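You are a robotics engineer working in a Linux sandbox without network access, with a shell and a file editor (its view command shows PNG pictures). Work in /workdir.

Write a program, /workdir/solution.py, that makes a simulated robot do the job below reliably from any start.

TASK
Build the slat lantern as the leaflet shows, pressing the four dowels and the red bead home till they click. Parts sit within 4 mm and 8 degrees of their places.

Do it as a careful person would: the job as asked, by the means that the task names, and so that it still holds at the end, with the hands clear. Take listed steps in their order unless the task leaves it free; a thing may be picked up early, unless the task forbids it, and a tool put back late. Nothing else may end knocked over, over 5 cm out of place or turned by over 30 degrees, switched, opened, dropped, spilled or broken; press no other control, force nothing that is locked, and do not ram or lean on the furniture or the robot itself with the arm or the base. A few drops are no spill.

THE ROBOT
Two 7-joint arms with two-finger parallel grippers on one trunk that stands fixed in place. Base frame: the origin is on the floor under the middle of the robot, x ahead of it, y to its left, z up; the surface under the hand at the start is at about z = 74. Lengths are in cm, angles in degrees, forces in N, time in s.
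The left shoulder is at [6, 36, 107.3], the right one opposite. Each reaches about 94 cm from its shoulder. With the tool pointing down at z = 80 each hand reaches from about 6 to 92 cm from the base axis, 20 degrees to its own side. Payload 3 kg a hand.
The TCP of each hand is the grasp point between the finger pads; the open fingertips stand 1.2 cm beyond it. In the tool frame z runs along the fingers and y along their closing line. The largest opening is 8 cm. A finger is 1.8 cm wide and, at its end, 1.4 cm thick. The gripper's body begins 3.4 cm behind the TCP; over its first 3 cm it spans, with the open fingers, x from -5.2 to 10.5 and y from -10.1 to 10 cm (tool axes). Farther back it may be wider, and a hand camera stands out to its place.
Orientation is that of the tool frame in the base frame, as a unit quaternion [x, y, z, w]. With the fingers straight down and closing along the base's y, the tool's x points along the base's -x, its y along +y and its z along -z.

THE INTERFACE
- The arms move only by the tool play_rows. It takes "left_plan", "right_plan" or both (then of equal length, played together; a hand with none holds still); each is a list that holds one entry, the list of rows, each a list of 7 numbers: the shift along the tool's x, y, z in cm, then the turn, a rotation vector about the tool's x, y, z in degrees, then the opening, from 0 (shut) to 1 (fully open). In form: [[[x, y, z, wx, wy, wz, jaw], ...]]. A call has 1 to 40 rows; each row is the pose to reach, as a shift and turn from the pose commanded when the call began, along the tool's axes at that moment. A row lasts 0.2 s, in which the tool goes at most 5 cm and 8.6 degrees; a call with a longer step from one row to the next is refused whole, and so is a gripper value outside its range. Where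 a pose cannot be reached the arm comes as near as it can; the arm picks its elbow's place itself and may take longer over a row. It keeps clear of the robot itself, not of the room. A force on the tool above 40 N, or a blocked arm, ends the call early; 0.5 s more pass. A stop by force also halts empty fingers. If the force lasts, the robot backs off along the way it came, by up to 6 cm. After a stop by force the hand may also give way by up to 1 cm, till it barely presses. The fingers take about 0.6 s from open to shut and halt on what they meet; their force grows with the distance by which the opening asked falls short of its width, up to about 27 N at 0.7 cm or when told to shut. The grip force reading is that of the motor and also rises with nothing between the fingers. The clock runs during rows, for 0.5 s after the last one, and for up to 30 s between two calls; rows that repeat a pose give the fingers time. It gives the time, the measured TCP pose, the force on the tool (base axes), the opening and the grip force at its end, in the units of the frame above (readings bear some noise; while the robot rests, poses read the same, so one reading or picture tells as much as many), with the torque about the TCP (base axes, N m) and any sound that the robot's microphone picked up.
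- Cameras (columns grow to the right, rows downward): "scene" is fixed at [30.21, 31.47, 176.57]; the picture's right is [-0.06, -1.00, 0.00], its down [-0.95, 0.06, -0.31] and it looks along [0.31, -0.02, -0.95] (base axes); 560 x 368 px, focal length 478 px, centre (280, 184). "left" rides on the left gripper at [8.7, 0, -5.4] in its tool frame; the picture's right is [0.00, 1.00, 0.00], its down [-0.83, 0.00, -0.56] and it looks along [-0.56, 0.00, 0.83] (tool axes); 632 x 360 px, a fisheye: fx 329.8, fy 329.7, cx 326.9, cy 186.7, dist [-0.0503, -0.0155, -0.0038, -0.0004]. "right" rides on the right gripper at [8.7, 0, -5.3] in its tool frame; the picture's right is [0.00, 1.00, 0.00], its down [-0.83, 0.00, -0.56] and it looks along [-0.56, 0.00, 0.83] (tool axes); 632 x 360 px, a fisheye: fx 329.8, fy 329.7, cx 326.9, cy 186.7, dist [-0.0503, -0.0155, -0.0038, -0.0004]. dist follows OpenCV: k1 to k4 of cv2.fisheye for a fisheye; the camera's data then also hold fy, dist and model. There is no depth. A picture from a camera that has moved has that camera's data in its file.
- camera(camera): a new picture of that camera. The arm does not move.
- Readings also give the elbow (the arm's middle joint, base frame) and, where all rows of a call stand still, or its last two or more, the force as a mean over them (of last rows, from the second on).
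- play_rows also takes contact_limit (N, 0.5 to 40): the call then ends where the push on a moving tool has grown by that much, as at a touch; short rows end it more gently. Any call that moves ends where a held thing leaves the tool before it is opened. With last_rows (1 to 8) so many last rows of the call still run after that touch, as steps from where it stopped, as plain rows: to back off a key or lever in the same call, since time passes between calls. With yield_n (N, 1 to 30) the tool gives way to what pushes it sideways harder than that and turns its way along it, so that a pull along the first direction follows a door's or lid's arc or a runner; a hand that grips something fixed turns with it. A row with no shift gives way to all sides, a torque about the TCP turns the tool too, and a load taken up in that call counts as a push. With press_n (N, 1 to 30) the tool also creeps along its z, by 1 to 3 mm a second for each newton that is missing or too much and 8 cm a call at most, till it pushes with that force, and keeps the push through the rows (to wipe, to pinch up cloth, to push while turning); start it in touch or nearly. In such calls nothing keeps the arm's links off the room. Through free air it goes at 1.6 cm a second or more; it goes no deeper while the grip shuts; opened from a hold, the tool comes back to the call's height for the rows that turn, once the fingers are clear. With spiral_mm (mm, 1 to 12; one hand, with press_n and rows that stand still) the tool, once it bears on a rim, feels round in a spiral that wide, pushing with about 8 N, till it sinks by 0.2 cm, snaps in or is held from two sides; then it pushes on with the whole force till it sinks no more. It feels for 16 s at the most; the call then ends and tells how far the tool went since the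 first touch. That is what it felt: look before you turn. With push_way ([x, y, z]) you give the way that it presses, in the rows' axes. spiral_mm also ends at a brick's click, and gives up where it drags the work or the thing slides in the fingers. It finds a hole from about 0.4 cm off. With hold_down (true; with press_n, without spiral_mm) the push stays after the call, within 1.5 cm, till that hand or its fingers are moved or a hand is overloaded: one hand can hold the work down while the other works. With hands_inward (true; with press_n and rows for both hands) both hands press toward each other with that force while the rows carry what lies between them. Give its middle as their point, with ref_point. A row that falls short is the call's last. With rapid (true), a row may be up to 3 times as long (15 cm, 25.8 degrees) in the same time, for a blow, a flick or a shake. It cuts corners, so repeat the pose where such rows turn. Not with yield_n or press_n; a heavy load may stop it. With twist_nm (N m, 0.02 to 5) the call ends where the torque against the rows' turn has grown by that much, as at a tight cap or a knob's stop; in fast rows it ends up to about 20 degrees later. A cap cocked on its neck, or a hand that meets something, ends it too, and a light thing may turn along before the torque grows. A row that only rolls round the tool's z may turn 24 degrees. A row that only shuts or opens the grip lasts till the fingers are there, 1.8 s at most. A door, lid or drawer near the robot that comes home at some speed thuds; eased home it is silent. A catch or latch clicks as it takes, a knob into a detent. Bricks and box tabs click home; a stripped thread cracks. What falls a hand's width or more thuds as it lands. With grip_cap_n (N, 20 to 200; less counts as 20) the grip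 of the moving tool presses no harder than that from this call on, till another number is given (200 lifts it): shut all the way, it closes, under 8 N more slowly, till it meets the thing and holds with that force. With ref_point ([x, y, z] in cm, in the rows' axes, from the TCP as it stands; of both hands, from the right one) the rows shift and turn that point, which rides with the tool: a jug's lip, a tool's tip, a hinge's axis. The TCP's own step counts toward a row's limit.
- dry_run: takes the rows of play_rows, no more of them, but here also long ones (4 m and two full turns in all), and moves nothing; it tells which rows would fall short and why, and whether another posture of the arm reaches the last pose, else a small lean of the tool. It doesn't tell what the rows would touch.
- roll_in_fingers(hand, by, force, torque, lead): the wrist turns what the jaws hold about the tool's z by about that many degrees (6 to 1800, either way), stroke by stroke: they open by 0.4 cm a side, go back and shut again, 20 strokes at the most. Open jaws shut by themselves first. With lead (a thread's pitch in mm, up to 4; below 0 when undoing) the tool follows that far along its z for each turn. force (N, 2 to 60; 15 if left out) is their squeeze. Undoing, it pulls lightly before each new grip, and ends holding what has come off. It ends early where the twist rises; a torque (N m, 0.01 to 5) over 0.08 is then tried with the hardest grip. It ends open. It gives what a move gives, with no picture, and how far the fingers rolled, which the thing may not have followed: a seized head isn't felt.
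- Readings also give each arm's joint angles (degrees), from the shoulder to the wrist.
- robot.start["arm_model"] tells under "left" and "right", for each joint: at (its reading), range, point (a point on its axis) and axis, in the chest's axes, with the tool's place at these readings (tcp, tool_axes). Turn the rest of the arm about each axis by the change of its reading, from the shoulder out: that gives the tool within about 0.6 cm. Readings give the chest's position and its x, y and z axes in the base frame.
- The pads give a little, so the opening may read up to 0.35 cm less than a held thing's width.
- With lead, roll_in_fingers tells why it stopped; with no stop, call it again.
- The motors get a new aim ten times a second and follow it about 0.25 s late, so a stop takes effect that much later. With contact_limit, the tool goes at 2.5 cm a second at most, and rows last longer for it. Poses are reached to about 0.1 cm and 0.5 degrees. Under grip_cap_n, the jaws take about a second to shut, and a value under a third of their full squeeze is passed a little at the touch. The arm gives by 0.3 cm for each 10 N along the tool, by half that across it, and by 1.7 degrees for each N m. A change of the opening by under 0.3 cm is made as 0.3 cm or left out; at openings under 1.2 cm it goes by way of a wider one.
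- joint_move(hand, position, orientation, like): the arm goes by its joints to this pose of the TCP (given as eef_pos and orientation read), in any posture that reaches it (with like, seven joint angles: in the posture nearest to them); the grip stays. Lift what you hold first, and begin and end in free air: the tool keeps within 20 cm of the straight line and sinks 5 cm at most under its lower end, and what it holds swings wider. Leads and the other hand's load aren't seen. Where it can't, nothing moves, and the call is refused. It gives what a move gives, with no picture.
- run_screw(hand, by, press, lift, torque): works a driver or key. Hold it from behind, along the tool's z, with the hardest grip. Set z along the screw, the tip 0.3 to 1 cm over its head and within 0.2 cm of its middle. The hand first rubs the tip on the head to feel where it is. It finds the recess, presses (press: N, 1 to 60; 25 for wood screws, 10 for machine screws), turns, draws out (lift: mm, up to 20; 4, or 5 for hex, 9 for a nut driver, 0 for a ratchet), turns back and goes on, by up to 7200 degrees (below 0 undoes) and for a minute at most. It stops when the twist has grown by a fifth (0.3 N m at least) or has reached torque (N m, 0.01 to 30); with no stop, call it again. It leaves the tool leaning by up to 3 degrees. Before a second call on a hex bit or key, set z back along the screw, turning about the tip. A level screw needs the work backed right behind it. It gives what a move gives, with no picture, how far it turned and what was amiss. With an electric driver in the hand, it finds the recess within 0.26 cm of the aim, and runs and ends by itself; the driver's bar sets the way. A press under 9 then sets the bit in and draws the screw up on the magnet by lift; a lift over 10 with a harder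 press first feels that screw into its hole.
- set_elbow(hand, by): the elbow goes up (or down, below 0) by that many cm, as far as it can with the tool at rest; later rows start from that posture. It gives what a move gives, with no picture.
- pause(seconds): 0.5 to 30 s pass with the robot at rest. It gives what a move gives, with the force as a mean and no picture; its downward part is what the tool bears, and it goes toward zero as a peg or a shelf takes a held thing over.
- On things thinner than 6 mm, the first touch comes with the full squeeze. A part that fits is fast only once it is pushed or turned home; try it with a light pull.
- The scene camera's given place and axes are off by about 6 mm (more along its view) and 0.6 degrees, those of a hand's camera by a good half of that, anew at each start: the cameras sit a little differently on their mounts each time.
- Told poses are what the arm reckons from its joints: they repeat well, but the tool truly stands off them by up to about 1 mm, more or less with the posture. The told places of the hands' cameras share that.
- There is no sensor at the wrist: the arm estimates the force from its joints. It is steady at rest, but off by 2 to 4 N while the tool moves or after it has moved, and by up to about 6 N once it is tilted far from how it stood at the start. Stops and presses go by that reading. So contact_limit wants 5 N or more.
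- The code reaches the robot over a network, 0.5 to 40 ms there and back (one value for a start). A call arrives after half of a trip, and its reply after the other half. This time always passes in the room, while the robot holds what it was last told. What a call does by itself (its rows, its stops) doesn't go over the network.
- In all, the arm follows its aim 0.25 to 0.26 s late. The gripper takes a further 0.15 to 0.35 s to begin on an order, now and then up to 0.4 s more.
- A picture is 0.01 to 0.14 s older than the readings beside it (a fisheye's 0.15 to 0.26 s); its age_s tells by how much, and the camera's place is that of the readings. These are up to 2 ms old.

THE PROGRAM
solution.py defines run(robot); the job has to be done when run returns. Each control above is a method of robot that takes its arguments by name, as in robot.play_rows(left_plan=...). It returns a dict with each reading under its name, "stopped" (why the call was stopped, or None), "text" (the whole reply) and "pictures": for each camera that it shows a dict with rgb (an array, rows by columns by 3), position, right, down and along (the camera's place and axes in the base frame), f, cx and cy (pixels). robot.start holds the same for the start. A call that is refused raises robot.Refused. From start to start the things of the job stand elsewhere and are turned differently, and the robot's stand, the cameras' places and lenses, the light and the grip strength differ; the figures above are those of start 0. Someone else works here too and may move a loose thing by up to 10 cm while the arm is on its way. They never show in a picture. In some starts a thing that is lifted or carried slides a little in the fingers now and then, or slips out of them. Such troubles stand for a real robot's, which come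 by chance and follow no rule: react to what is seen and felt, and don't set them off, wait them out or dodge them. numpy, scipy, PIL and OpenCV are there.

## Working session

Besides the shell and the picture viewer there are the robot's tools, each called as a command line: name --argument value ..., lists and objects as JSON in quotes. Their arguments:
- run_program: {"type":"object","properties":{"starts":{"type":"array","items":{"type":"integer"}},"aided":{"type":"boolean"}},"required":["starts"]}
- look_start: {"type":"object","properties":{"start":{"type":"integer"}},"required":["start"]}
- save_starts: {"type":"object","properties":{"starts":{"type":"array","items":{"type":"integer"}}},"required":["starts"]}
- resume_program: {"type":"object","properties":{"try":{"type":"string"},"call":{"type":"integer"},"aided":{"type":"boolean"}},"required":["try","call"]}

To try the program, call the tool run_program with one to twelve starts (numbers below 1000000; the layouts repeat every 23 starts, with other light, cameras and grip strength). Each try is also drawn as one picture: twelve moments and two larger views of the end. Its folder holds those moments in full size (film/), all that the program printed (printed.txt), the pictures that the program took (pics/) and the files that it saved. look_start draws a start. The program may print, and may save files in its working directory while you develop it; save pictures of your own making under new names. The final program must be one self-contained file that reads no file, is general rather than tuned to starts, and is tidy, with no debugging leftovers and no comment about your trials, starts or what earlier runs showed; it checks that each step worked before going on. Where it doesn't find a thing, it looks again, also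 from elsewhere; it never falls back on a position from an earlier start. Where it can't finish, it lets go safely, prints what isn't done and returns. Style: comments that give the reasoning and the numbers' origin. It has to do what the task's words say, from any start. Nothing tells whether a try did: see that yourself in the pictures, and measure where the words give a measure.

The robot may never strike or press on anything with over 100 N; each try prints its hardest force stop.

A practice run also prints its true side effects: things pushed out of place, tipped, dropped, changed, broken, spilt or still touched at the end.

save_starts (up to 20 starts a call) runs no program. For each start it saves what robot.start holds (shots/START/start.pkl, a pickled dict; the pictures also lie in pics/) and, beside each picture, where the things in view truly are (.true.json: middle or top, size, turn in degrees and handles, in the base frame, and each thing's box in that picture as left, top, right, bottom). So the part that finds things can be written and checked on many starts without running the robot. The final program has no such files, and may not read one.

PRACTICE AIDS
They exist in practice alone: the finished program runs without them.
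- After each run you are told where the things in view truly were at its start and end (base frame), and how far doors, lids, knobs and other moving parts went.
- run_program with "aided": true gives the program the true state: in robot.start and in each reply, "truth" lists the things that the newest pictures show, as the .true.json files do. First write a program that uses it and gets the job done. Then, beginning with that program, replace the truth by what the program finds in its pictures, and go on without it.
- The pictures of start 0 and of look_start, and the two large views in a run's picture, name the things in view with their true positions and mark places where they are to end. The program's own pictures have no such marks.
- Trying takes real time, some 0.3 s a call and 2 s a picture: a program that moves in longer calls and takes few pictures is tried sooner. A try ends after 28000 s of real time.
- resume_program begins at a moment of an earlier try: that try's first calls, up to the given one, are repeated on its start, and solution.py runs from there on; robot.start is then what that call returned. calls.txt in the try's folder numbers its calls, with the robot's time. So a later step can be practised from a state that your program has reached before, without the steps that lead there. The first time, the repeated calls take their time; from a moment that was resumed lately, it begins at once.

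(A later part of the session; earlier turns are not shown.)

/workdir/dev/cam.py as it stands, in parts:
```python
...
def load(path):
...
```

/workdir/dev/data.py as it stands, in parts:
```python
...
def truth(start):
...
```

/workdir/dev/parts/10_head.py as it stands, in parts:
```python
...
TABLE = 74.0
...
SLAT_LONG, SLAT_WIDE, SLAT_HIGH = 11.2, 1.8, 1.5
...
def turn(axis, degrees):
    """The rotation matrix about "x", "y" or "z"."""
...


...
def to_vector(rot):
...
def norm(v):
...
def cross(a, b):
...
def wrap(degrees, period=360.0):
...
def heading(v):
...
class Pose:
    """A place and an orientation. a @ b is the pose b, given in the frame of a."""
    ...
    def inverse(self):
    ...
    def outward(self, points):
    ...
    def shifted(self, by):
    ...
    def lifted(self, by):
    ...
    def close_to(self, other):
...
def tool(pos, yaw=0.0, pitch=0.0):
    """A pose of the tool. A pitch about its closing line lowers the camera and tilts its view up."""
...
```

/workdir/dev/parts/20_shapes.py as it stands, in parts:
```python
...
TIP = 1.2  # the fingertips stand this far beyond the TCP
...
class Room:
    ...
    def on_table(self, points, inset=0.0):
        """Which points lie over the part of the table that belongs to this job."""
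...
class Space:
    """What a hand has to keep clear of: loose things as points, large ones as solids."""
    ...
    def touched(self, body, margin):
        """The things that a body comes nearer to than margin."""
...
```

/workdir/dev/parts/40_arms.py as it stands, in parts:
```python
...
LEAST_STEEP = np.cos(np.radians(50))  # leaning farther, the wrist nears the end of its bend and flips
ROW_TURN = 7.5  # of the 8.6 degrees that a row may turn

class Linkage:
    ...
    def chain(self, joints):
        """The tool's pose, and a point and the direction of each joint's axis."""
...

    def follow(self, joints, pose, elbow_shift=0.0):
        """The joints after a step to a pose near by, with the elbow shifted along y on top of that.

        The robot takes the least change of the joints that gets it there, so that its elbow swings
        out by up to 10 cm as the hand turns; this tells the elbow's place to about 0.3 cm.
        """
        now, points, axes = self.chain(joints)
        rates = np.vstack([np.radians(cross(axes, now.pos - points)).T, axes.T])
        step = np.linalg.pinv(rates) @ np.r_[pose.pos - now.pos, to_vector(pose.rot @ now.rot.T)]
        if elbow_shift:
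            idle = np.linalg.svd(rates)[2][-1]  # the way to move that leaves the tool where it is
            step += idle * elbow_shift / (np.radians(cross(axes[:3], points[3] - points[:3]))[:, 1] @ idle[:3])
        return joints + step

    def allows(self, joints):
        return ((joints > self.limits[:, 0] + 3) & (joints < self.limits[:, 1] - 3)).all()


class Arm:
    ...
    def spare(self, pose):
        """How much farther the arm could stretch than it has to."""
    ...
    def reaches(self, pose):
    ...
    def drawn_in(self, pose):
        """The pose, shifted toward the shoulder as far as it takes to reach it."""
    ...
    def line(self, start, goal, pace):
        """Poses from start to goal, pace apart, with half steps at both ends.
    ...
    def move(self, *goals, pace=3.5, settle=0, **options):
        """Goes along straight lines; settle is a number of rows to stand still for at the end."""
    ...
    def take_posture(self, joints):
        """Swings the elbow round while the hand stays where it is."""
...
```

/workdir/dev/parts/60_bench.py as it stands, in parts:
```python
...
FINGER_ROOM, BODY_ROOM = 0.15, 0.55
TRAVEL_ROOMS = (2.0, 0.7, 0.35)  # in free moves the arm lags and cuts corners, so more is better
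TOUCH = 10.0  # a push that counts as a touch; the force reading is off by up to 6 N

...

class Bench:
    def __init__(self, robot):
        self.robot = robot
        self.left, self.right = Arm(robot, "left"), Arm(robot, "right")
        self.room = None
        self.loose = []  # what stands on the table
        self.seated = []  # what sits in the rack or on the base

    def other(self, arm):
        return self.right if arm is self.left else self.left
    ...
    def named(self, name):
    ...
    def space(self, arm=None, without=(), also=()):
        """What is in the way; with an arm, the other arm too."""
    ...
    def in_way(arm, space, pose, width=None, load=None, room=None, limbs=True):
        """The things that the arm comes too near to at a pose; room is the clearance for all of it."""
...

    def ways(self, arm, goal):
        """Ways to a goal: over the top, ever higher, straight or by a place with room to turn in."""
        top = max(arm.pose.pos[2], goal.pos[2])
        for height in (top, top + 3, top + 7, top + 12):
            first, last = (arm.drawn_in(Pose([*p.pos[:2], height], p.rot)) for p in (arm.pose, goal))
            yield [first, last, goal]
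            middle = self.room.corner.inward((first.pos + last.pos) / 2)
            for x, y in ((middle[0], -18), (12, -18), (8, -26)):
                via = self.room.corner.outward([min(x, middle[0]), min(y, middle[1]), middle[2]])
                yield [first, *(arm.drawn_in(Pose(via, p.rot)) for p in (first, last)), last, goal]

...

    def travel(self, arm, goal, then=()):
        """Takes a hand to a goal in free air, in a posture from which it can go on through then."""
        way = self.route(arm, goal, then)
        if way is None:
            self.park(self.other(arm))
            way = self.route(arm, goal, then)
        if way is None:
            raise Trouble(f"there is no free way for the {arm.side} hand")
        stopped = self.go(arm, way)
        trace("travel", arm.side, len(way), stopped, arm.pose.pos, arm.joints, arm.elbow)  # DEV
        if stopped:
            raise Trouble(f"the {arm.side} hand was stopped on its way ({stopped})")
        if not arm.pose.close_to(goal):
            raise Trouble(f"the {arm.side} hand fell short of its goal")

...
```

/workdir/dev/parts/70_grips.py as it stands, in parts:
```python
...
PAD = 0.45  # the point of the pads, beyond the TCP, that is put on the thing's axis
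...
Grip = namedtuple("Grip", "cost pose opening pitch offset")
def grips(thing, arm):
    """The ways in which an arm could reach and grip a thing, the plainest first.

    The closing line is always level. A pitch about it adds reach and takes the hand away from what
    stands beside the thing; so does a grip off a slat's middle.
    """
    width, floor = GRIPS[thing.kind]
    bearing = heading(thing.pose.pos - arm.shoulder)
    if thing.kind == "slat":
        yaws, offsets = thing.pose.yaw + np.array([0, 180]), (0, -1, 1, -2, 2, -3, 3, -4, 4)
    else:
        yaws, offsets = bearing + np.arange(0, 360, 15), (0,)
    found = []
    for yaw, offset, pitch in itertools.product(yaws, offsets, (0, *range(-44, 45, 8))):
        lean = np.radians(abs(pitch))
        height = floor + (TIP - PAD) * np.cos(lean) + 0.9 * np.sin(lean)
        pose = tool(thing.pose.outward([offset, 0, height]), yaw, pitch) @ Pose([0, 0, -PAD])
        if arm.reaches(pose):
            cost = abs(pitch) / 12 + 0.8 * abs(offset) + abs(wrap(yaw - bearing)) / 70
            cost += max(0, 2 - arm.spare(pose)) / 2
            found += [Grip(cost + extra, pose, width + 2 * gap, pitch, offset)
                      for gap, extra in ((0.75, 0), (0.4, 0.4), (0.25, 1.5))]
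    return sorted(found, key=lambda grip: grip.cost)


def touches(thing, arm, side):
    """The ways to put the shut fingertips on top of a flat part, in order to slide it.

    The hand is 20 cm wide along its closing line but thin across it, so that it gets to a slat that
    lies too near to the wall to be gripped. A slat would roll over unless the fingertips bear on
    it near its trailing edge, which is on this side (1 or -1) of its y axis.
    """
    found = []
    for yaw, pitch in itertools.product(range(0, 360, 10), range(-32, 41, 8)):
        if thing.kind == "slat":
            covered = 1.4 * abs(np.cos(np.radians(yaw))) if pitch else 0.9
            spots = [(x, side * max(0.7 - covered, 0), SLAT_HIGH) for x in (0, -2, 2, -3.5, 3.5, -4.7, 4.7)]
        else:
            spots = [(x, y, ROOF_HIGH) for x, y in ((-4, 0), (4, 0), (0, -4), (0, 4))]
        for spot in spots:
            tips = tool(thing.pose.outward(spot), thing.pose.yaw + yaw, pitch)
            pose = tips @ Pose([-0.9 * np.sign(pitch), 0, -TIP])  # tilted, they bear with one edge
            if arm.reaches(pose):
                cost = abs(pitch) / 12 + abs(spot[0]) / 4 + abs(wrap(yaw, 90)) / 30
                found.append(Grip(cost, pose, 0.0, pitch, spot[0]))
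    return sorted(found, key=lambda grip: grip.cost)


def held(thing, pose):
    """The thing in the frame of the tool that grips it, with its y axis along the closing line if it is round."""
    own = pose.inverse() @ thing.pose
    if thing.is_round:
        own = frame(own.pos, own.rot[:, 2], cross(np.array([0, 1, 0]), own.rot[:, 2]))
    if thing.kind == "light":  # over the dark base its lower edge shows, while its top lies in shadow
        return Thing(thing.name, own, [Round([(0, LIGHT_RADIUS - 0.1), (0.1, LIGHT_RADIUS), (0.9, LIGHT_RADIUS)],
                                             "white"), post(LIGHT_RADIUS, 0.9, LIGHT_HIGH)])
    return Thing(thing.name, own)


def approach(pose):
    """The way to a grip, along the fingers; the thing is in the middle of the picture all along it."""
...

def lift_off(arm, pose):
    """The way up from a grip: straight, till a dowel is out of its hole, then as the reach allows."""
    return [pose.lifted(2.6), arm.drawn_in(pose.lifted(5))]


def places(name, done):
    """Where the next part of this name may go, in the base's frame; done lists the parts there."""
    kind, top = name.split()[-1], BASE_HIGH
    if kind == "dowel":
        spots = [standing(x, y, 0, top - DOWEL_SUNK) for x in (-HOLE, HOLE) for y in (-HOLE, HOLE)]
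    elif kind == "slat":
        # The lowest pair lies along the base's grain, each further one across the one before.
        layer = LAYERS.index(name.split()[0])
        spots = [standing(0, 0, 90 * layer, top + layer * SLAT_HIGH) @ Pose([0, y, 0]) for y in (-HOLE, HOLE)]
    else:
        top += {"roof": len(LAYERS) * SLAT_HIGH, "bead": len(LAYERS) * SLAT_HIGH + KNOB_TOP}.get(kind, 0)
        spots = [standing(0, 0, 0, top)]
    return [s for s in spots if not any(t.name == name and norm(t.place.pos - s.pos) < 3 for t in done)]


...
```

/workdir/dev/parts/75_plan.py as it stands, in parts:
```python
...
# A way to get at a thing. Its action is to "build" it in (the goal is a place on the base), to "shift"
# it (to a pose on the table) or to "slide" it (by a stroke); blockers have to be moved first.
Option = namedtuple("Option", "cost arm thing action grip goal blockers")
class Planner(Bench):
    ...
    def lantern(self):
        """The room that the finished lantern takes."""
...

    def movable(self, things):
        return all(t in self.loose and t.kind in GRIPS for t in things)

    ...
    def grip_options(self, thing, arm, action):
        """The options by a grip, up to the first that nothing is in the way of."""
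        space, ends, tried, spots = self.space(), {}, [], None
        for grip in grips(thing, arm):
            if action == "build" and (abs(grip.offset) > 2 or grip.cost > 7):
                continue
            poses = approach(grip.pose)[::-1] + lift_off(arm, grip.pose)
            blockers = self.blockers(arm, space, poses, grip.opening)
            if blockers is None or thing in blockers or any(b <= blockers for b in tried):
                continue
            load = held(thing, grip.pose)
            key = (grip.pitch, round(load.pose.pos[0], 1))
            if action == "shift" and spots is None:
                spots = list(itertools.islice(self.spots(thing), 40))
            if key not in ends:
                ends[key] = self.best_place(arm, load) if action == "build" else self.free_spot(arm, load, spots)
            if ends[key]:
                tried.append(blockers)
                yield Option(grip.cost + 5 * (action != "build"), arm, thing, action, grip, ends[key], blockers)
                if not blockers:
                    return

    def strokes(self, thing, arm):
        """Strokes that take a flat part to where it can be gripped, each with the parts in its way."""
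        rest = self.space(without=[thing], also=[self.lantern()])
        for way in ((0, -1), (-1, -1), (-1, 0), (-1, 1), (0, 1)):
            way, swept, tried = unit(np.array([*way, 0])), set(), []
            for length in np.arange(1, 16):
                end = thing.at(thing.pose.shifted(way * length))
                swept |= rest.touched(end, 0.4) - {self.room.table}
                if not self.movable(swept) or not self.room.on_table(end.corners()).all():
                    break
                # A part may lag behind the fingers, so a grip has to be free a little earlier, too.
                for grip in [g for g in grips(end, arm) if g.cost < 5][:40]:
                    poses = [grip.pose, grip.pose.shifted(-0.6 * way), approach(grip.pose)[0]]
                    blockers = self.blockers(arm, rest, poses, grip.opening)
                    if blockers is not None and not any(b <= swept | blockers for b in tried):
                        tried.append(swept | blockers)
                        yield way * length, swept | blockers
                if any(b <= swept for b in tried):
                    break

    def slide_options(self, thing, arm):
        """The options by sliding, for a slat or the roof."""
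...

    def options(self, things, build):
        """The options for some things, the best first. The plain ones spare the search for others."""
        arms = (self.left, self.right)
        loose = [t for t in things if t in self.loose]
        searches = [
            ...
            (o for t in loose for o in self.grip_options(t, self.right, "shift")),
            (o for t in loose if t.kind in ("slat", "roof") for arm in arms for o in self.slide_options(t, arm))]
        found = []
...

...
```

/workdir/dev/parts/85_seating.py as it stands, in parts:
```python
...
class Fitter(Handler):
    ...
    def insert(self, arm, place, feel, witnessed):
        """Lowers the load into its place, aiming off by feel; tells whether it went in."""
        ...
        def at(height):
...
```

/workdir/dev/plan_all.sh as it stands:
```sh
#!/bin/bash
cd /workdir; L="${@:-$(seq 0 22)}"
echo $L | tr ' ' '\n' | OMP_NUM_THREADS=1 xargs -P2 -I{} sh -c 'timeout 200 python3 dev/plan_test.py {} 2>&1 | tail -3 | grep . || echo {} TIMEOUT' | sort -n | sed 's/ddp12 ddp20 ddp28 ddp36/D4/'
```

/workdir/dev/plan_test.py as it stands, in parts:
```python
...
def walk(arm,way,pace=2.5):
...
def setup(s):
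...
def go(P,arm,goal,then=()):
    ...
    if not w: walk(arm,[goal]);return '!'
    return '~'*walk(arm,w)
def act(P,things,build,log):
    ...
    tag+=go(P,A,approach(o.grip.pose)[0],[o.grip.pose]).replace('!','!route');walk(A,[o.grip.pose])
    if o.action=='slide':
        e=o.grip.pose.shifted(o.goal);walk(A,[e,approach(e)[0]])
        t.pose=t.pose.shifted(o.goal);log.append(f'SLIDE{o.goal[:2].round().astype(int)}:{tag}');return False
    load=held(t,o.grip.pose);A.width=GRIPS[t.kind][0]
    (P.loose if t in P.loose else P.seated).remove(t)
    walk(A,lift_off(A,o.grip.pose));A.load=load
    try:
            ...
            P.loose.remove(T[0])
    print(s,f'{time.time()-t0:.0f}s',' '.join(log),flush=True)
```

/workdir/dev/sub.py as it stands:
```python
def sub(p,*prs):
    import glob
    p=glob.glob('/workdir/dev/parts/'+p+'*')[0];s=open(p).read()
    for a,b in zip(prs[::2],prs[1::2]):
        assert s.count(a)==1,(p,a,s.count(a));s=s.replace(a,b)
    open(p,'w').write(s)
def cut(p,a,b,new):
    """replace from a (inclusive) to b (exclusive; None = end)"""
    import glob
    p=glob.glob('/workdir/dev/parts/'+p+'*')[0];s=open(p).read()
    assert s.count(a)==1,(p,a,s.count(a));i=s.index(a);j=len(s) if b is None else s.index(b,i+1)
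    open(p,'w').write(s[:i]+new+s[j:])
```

View /workdir/v/a.png

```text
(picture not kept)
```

```bash
cd /workdir; cat > /tmp/t3.py <<'E'
import sys; sys.path.insert(0,'/workdir/dev')
from plan_test import *
P=setup(0);t=P.named('tea light')[0];sp=P.space()
from collections import Counter
for A in (P.left,P.right):
  res={}
  b=heading(t.pose.pos-A.shoulder)
  for yaw in range(0,360,5):
    for pitch in range(-48,49,2):
      for roll in (0,-8,8,-15,15):
        lean=np.radians(abs(pitch))
        h=0.8+(TIP-PAD)*np.cos(lean)+.9*np.sin(lean)
        pose=tool(t.pose.outward([0,0,h]),b+yaw,pitch)@Pose([0,0,-PAD],turn('x',roll))
        if not A.reaches(pose): continue
        f=set()
        for p in approach(pose)[::-1]: f|=P.in_way(A,sp,p,4.6)
        f-={t}
        k=tuple(sorted(x.name+str(x.pose.pos[1].round()) for x in f))
        res.setdefault(k,[]).append((yaw,pitch,roll,round(A.spare(pose),1)))
  print(A.side)
  for k in sorted(res,key=len)[:6]: print(' ',k,len(res[k]),res[k][:8])
E
python3 /tmp/t3.py | sed 's/np.float64//g'
```

```text
left
right
```

```bash
cd /workdir; cat > /tmp/t3b.py <<'E'
import sys; sys.path.insert(0,'/workdir/dev')
from plan_test import *
P=setup(0);t=P.named('tea light')[0];print(t.pose.pos,P.room.corner.pos)
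A=P.right;b=heading(t.pose.pos-A.shoulder)
for pitch in (30,40,44,48,52,56,60):
    lean=np.radians(abs(pitch));h=0.8+(TIP-PAD)*np.cos(lean)+.9*np.sin(lean)
    pose=tool(t.pose.outward([0,0,h]),b+180,-pitch)@Pose([0,0,-PAD]);print(pitch,A.spare(pose),A.roll(pose))
t=setup(4).named('roof')[0];print(t.pose.pos,norm((t.pose.pos-A.shoulder)[:2]))
print(pickle.load(open('shots/0/start.pkl','rb'))['arm_model']['right'])
E
python3 /tmp/t3b.py; python3 -c "
import sys;sys.path.insert(0,'dev')
from data import *
for t in truth(0): print(t['name'],t['centre'],t.get('yaw'))" | head -4; ls runs | grep -E '_start(0|23|46)$'
```

```text
[88.  -1.6 74. ] [51.95 61.75 74.  ]
30 -1.8563295725650022 -134.99999999999997
40 -0.6722474217027639 -134.99999999999997
44 -0.44875645458857605 -134.99999999999997
48 -0.3731957386404048 -134.99999999999994
52 -0.4467459414665882 -134.99999999999994
56 -0.6689541982731129 -134.99999999999991
60 -1.03774469526725 -134.9999999999999
[ 91.9 -18.   74. ] 87.7656538743944
{'at': [30.88, 16.11, 4.96, 103.25, -1.56, 60.77, 36.53], 'range': [[-164.0, 164.0], [-99.0, 99.0], [-164.0, 164.0], [6.0, 174.0], [-164.0, 164.0], [-33.0, 179.0], [-209.0, 119.0]], 'point': [[6.0, -36.0, 0.0], [6.0, -36.0, 0.0], [13.53, -31.5, 30.36], [19.94, -26.83, 28.08], [50.27, -4.74, 16.48], [50.27, -4.74, 16.48], [57.34, 0.48, 5.77]], 'axis': [[0.0, 0.0, 1.0], [-0.5133, 0.8582, 0.0], [0.2382, 0.1425, 0.9607], [-0.5827, 0.8124, 0.024], [0.7017, 0.5178, -0.4894], [-0.5936, 0.8047, 0.0002], [-0.0011, -0.0005, -1.0]], 'slides': [False, False, False, False, False, False, False], 'tcp': [57.33, 0.48, -4.23], 'tool_axes': [[-1.0, 0.0019, 0.0011], [0.0019, 1.0, -0.0005], [-0.0011, -0.0005, -1.0]]}
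lantern base [73.5, 26.0, 75.5] -90.0
battery tea light [88.0, -1.6, 75.7] -119.0
cut bottle shade [63.9, 11.6, 77.3] -73.0
red slat [60.8, 49.5, 74.7] 13.0
007_start23
```

View /workdir/start0/pics/000_scene.png

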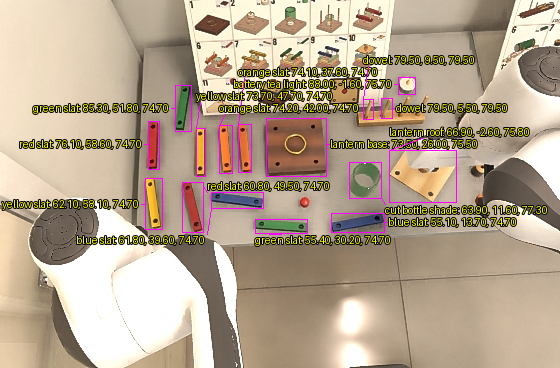

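```bash
cd /workdir; cp -r dev/parts dev/parts_v1; python3 - <<'E'
import sys; sys.path.insert(0,'dev')
from sub import *
# ---- arms: self-motion instead of elbow shift
cut('40','    def follow(self, joints, pose, elbow_shift=0.0):','    def allows','''    def rates(self, joints):
        """The tool's pose, and how it shifts and turns for a degree of each joint."""
        pose, points, axes = self.chain(joints)
        return pose, np.vstack([np.radians(cross(axes, pose.pos - points)).T, axes.T])

    def follow(self, joints, pose):
        """The joints after a step to a pose near by.

        The robot takes the least change of the joints that gets it there, so that its elbow swings
        out by up to 10 cm as the hand turns; this tells the elbow's place to about 0.3 cm.
        """
        now, rates = self.rates(joints)
        return joints + np.linalg.pinv(rates) @ np.r_[pose.pos - now.pos, to_vector(pose.rot @ now.rot.T)]

    def swings(self, joints, sense):
        """Postures, 8 degrees apart, as the elbow swings one way round while the tool stays put."""
        pose, rates = self.rates(joints)
        last = sense * np.linalg.svd(rates)[2][-1]
        for _ in range(12):
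            idle = np.linalg.svd(self.rates(joints)[1])[2][-1]
            last = idle * np.sign(idle @ last)
            joints = self.follow(self.follow(joints + 8 * last, pose), pose)
            yield joints

''')
sub('40','ROW_TURN = 7.5 ','''# With the third joint near 90 degrees and the upper arm upright, the elbow flips out to the side.
TWIST_EASY, TWIST_MOST = 25.0, 50.0
ROW_TURN = 7.5 ''')
# ---- bench: ways
cut('60','    def ways(self, arm, goal):','    def travel(self','''    def tracks(self, start, goal):
        """Tracks as seen from above: straight, or by a place that has room to turn the hand in."""
        yield [start, goal]
        middle = self.room.corner.inward((start.pos + goal.pos) / 2)
        for x, y in ((middle[0], -18), (12, -18), (8, -26)):
            via = self.room.corner.outward([min(x, middle[0]), min(y, middle[1]), middle[2]])
            yield [start, Pose(via, start.rot), Pose(via, goal.rot), goal]

    def low_way(self, arm, track):
        """The track, just over whatever lies under it, so that a load can't fall far; and its cost."""
        space, level = Space(self.things, [self.room.table]), min(track[0].pos[2], track[-1].pos[2])
        poses = track[:1] + [p for a, b in zip(track, track[1:]) for p in arm.line(a, b, 1.5)]
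        heights = [next((z for z in level + np.arange(0, 15, 0.5) if not self.in_way(
            arm, space, at_height(arm, p, z), load=arm.load, room=LOAD_ROOM, limbs=False)), level + 15) for p in poses]
        heights = ndimage.maximum_filter1d(heights, 3)
        bends = np.r_[True, np.abs(np.diff(heights, 2)) > 0.01, True]
        way = [at_height(arm, p, z) for p, z, bend in zip(poses, heights, bends)
               if bend or any(p.close_to(corner) for corner in track)]
        return np.sum(heights - level + 2), [*way, track[-1]]

    def ways(self, arm, goal):
        """Ways to a goal, each with the room to be kept on it: low ones for a load, then ever higher ones."""
        tracks, top = list(self.tracks(arm.pose, goal)), max(arm.pose.pos[2], goal.pos[2])
        if arm.load and norm((goal.pos - arm.pose.pos)[:2]) > 3:
            for _, way in sorted((self.low_way(arm, t) for t in tracks), key=lambda low: low[0]):
                yield way, TRAVEL_ROOMS[-1]
        for room, rise, track in itertools.product(TRAVEL_ROOMS, (0, 3, 7, 12), tracks):
            yield [*(at_height(arm, p, top + rise) for p in track), goal], room

    def with_elbow(self, arm, space, way, then):
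        """The way, with a swing of the elbow put in where the limbs need one; or None.

        then are the poses that follow on it. A swing is given by the joints' angles at its end.
        """
        def clear(joints, room):
            limbs = arm.limbs(arm.linkage.chain(joints)[0], joints)
            return not any(space.touched(limb, room) for limb in limbs)

        def fits(joints):
            return arm.linkage.allows(joints) and abs(joints[2]) <= most and clear(joints, room)

        def run_through(joints, poses):
            """The joints at each of the poses, as far as they fit, and the most that the arm twists."""
            found, twist = [joints], 0
            for a, b in zip(poses, poses[1:]):
                for pose in arm.line(a, b, 2.5):
                    joints = arm.linkage.follow(joints, pose)
                    twist = max(twist, abs(joints[2]))
                    if not fits(joints):
                        return found, np.inf
                found.append(joints)
            return found, twist

        def can_swing(start, joints, pose):
            """The joints go straight to their new angles, and the hand strays meanwhile."""
            strayed = arm.linkage.chain((start + joints) / 2)[0]
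            return fits(joints) and norm(strayed.pos - pose.pos) < 2.0 and not any(
                self.in_way(arm, space, p, load=arm.load, room=0.7, limbs=False) for p in (pose, strayed))

        # An arm that is too near to something already, or too twisted, may only not get worse.
        room = next((r for r in (BODY_ROOM, 0, -1, -2) if clear(arm.joints, r)), -3)
        most, poses = max(TWIST_MOST, abs(arm.joints[2]) + 2), [arm.pose, *way, *then]
        plain, twist = run_through(arm.joints, poses)
        best = (twist - 12, way)  # a swing has to be worth it
        for i in sorted({0, 1, len(way) // 2, len(way) - 1, len(way)} & set(range(len(plain)))):
            for sense in (1, -1) if best[0] > TWIST_EASY else ():
                for joints in arm.linkage.swings(plain[i], sense):
                    if not can_swing(plain[i], joints, poses[i]):
                        break
                    if abs(joints[2]) < best[0] and (twist := run_through(joints, poses[i:])[1]) < best[0]:
                        best = (twist, [*way[:i], joints, *way[i:]])
        return best[1] if best[0] < np.inf else None

    def route(self, arm, goal, then=()):
        """A free way to a goal, or None."""
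        if not arm.reaches(goal):
            return None
        space = self.space(arm)

        def too_near(pose, room):
            return self.in_way(arm, space, pose, load=arm.load, room=room, limbs=False)

        def free(pose, room):
            found = too_near(pose, room)
            if arm.spare(pose) < -0.5 or not found <= near[room]:
                return False
            rising = norm((pose.pos - arm.pose.pos)[:2]) < 0.5 and pose.pos[2] >= arm.pose.pos[2]
            return not found or too_near(pose, 0.1) <= (touching if rising else set())

        # What the hand is near to at either end can't be given that much room on the way.
        near = {room: too_near(arm.pose, room) | too_near(goal, room) for room in TRAVEL_ROOMS}
        touching, failures = too_near(arm.pose, 0.1), 0
        for whole, room in self.ways(arm, goal):
            way = [b for a, b in zip([arm.pose] + whole, whole) if b is goal or not a.close_to(b)]
            if all(free(p, room) for a, b in zip([arm.pose] + way, way) for p in arm.line(a, b, 1.4)):
                way, failures = self.with_elbow(arm, space, way, then), failures + 1
                if way or failures > 12:
                    return way
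        return None

    def go(self, arm, way):
        """Follows a way and comes to rest; gives the reason of a stop, or None."""
        for i, step in enumerate(way):
            if not isinstance(step, Pose):
                return (way[:i] and self.go(arm, way[:i])) or arm.take_posture(step) or (
                    way[i + 1:] and self.go(arm, way[i + 1:])) or None
        pace = 2.5 if arm.load else 3.5
        # Only on the way down could something that stands unseen be caught against the table.
        if way[-1].pos[2] < min([arm.pose, *way][-2].pos[2] - 1, TABLE + 15):
            return arm.move(*way[:-1], pace=pace) or arm.move(way[-1], pace=0.5, settle=2, contact_limit=TOUCH)
        return arm.move(*way, pace=pace, settle=2)

''')
sub('60','TOUCH = 10.0 ','LOAD_ROOM = 0.8  # how high over things a load is carried\nTOUCH = 10.0 ',
'class Bench:\n','''def at_height(arm, pose, z):
    return arm.drawn_in(Pose([*pose.pos[:2], z], pose.rot))


class Bench:
''')
# ---- grips
cut('70','def touches(thing, arm, side):','def held(','''# A push on a slat: a spot on its side and a direction, in its own frame, and the longest stroke.
# Pushed in the middle it goes straight; pushed near an end it turns, by 25 degrees at the most.
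Push = namedtuple("Push", "spot way longest")
HOOK_DEEP, HOOK_GAP = 0.7, 0.3  # how far under the top the fingertips go, and how far behind the side


def pushes(slat):
    half_long, half_wide, top = slat.high
    kinds = ((0, 0, 12), (0, -25, 12), (0, 25, 12), (-4.5, 0, 3.5), (4.5, 0, 3.5))
    across = [Push(np.array([x, -side * half_wide, top]), side * turn("z", swerve)[:, 1], longest)
              for x, swerve, longest in kinds for side in (1, -1)]
    return across + [Push(np.array([-side * half_long, 0, top]), np.array([side, 0, 0]), 12) for side in (1, -1)]


def pushed(slat, push, length):
    """The slat after a stroke. With even friction it turns about a point 2.8 beyond its middle."""
    x = push.spot[0]
    if not 0 < abs(x) < slat.high[0]:
        return slat.at(slat.pose @ Pose(push.way * length))
    pivot = np.array([-2.8 * np.sign(x), 0, 0])
    angle = np.degrees(np.arctan(push.way[1] * length / (x - pivot[0])))
    return slat.at(slat.pose @ Pose(pivot, turn("z", angle)) @ Pose(-pivot))


def hooks(slat, arm, push):
    """The ways to put the shut fingertips just behind the spot of a push, the plainest first.

    The hand is 20 cm wide along its closing line but thin across it, so that it gets behind a slat
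    that lies too near to the wall to be gripped.
    """
    edges = np.array(list(itertools.product((-0.9, 0.9), (-1.4, 1.4), np.linspace(-1, TIP, 23))))
    inward = slat.pose.rot @ np.round(push.way)
    found = []
    for yaw, pitch in itertools.product(range(0, 360, 15), range(-40, 41, 8)):
        hand = tool((0, 0, 0), heading(inward) + yaw, pitch)
        points = hand.outward(edges)
        lowest = points[:, 2].min()
        points = points[points[:, 2] <= lowest + HOOK_DEEP + 0.05]
        ahead = points @ inward
        bearing = points[ahead > ahead.max() - 0.02].mean(0)  # a corner, or the middle of a face
        pose = hand.shifted(slat.pose.outward(push.spot) - HOOK_GAP * inward - [*bearing[:2], lowest + HOOK_DEEP])
        if arm.reaches(pose):
            cost = abs(pitch) / 12 + (yaw % 90 > 0) * 3 + abs(wrap(heading(inward) + yaw)) / 140
            found.append(Grip(cost, pose, 0.0, pitch, yaw))
    return sorted(found, key=lambda grip: grip.cost)


''')
sub('70','(0, -1, 1, -2, 2, -3, 3, -4, 4)','(0, -1, 1, -2, 2, -3, 3, -4, 4, -4.7, 4.7)')
cut('70','def lift_off(arm, pose):','def places(','''def lift_off(arm, thing, pose):
    """Where the hand rises to from a grip: straight up, a dowel till it is out of its hole."""
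    return pose.lifted(2.8 if thing.kind == "dowel" else 1.0)


''')
cut('75','    def strokes(self, thing, arm):','    def options(self','''    def strokes(self, slat, arm, push):
        """The lengths of a push that take a slat to where it can be gripped, each with the parts in its way."""
        rest, swept, tried = self.space(without=[slat], also=[self.lantern()]), set(), []
        for length in np.arange(1.5, push.longest + 0.1, 1):
            end = pushed(slat, push, length)
            swept |= rest.touched(end, 0.4) - {self.room.table}
            if not self.movable(swept) or not self.room.on_table(end.pose.outward(0.7 * end.bounds)).all():
                return
            # A slat may not go quite as reckoned, so a grip has to be free a little earlier, too.
            earlier = pushed(slat, push, length - 0.6).pose @ end.pose.inverse()
            for grip in [g for g in grips(end, arm) if g.cost < 7 and g.opening > SLAT_WIDE + 0.6][:80]:
                poses = [grip.pose, earlier @ grip.pose, approach(grip.pose)[0]]
                blockers = self.blockers(arm, rest, poses, grip.opening)
                if blockers is not None and not any(b <= swept | blockers for b in tried):
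                    tried.append(swept | blockers)
                    yield length, swept | blockers
            if any(b <= swept for b in tried):
                return

    def push_options(self, slat, arm):
        """The options by pushing, up to the first that nothing is in the way of."""
        space, rest = self.space(), self.space(without=[slat])
        for push in pushes(slat):
            way = slat.pose.rot @ push.way
            checked = ((hook, self.blockers(arm, space, approach(hook.pose)[::-1], 0))
                       for hook in hooks(slat, arm, push) if self.is_fresh(hook))
            starts = list(itertools.islice((c for c in checked if c[1] is not None and slat not in c[1]), 20))
            for length, in_front in self.strokes(slat, arm, push) if starts else ():
                for hook, above in starts:
                    poses = [hook.pose.shifted(way * d) for d in np.arange(length + HOOK_GAP, 0, -1.5)]
                    along = self.blockers(arm, rest, poses + approach(poses[0])[:-1], 0)
                    if along is not None and all(arm.reaches(p) for p in poses):
                        yield Option(5 + hook.cost + length / 4, arm, slat, "push", hook, (push, length),
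                                     in_front | above | along)
                        if not in_front | above | along:
                            return
                        if above | along <= in_front:
                            break

''')
sub('75','''(o for t in loose if t.kind in ("slat", "roof") for arm in arms for o in self.slide_options(t, arm))]''',
'''(o for t in loose if t.kind == "slat" for arm in arms for o in self.push_options(t, arm))]''',
'''            if action == "build" and (abs(grip.offset) > 2 or grip.cost > 7):''','''            if not self.is_fresh(grip) or action == "build" and (abs(grip.offset) > 2 or grip.cost > 7):''',
'approach(grip.pose)[::-1] + lift_off(arm, grip.pose)','approach(grip.pose)[::-1] + [lift_off(arm, thing, grip.pose)]',
'''    def movable(self, things):''','''    def is_fresh(self, grip):
        """Whether a grip is unlike those that have failed."""
        return not any(norm(grip.pose.pos - pose.pos) < 0.8 and norm(to_vector(pose.rot.T @ grip.pose.rot)) < 10
                       for pose in self.failed)

    def movable(self, things):''',
'or to "slide" it (by a stroke)','or to "push" it (by a stroke)')
sub('60','''        self.seated = []  # what sits in the rack or on the base
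''','''        self.seated = []  # what sits in the rack or on the base
        self.failed = []  # the poses of grips that haven't worked
''')
E
sed -i 's/def lift_off(arm, thing, pose):/def lift_off(thing, pose):/' dev/parts/70*; sed -i 's/lift_off(arm, thing, grip.pose)/lift_off(thing, grip.pose)/' dev/parts/75*
python3 - <<'E'
s=open('/workdir/dev/plan_test.py').read()
a=s.index("    if o.action=='slide':");b=s.index("    load=held(")
s=s[:a]+'''    if o.action=='push':
        pu,L=o.goal;w=t.pose.rot@pu.way;e=o.grip.pose.shifted(w*(L+.3));walk(A,[e,approach(e)[0]])
        t.pose=pushed(t,pu,L).pose;log.append(f'PUSH{(w*L)[:2].round().astype(int)}{"@%.1f"%pu.spot[0] if pu.spot[0] else ""}:{tag}');return False
'''+s[b:]
s=s.replace("walk(A,lift_off(A,o.grip.pose))","walk(A,[lift_off(t,o.grip.pose)])")
s=s.replace("    return '~'*walk(arm,w)","""    top=max(p.pos[2] for p in w if isinstance(p,Pose))-max(arm.pose.pos[2],goal.pos[2])
    n=walk(arm,w);TW.append(abs(arm.joints[2]))
    return '~'*n+(f'^{top:.0f}' if arm.load and top>2.6 else '')
TW=[]""")
s=s.replace("f'{time.time()-t0:.0f}s'","f'{time.time()-t0:.0f}s tw{max(TW):.0f}'")
open('/workdir/dev/plan_test.py','w').write(s)
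E
sed -i 's/timeout 200/timeout 400/' dev/plan_all.sh; time dev/plan_all.sh 5 13 16 22 18 6 9 10
```

```text
5 54s tw31 tlp20^4 . ddp12 ddp20~ ddp28 ddp36 rs~ SHIFT:gs~^9 PUSH[ 0 -6]:rsp16o180 . . SHIFT:gs^9 PUSH[-6  0]@5.6:ysp16o180 oso2 . PUSH[ 0 -3]:yso180 ys~ . . . bsp-44o-1 .
6 27s tw32 SHIFT:tlRp4^5 tl~ hem SHIFT:bso1 SHIFT:ssRp36^9 ss!park ddp12 ddp20^9 ddp28 ddp36 rs~ SHIFT:gs^4 PUSH[ 0 -3]:rso180 . . osp12o-2 . PUSH[ 0 -5]:ysp16o180 ys~ . . . . .
9 26s tw33 . hem SHIFT:os^4 hem SHIFT:bsp-12o-4~^6 . ddp12 ddp20^9 ddp28 ddp36 . PUSH[ 0 -4]:rsp16o180 . . . . ys~ . SHIFT:gsp4o4.7~^12 . . . .
10 13s tw31 tlp12 . ddp12 ddp20^9 ddp28 ddp36 rs~ . . oso2 . NONE(yellow slat@[(63.6, 49.0)])
13 24s tw32 . hem SHIFT:bs^4 hem SHIFT:os . D4 rs~ PUSH[ 0 -4]:rsp16o180 rs~ . . . PUSH[-1 -4]:ysp24o180~ ys~ . NONE(green slat@[(87.8, 45.2)]) . . .
16 26s tw33 . hem SHIFT:bs hem SHIFT:os^4 hem SHIFT:os . ddp12 ddp20^9 ddp28 ddp36 rs~ PUSH[ 0 -3]:rsp8o180 rs~ . . . PUSH[-1 -3]:ysp16o180 ys~ . gsp28o1~ bs~ . .
18 10s tw24 . hem SHIFT:bs^4 . ddp12 ddp20^9 ddp28 ddp36 rs~ NONE(red slat@[(80.0, 50.1)])
22 7s tw29 tlp12^4 hem SHIFT:bs . . ddp4^9 ddp12 ddp12 . . . NONE(orange slat@[(90.4, 54.1)])
real	1m38.700s
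user	3m8.728s
sys	0m0.318s
```

```bash
cd /workdir && wc -l dev/parts/*.py
```

```text
  146 dev/parts/10_head.py
  245 dev/parts/20_shapes.py
  244 dev/parts/30_vision.py
  212 dev/parts/40_arms.py
  183 dev/parts/50_finding.py
  264 dev/parts/60_bench.py
  146 dev/parts/70_grips.py
  185 dev/parts/75_plan.py
  125 dev/parts/80_hands.py
  151 dev/parts/85_seating.py
   86 dev/parts/90_job.py
 1987 total
```

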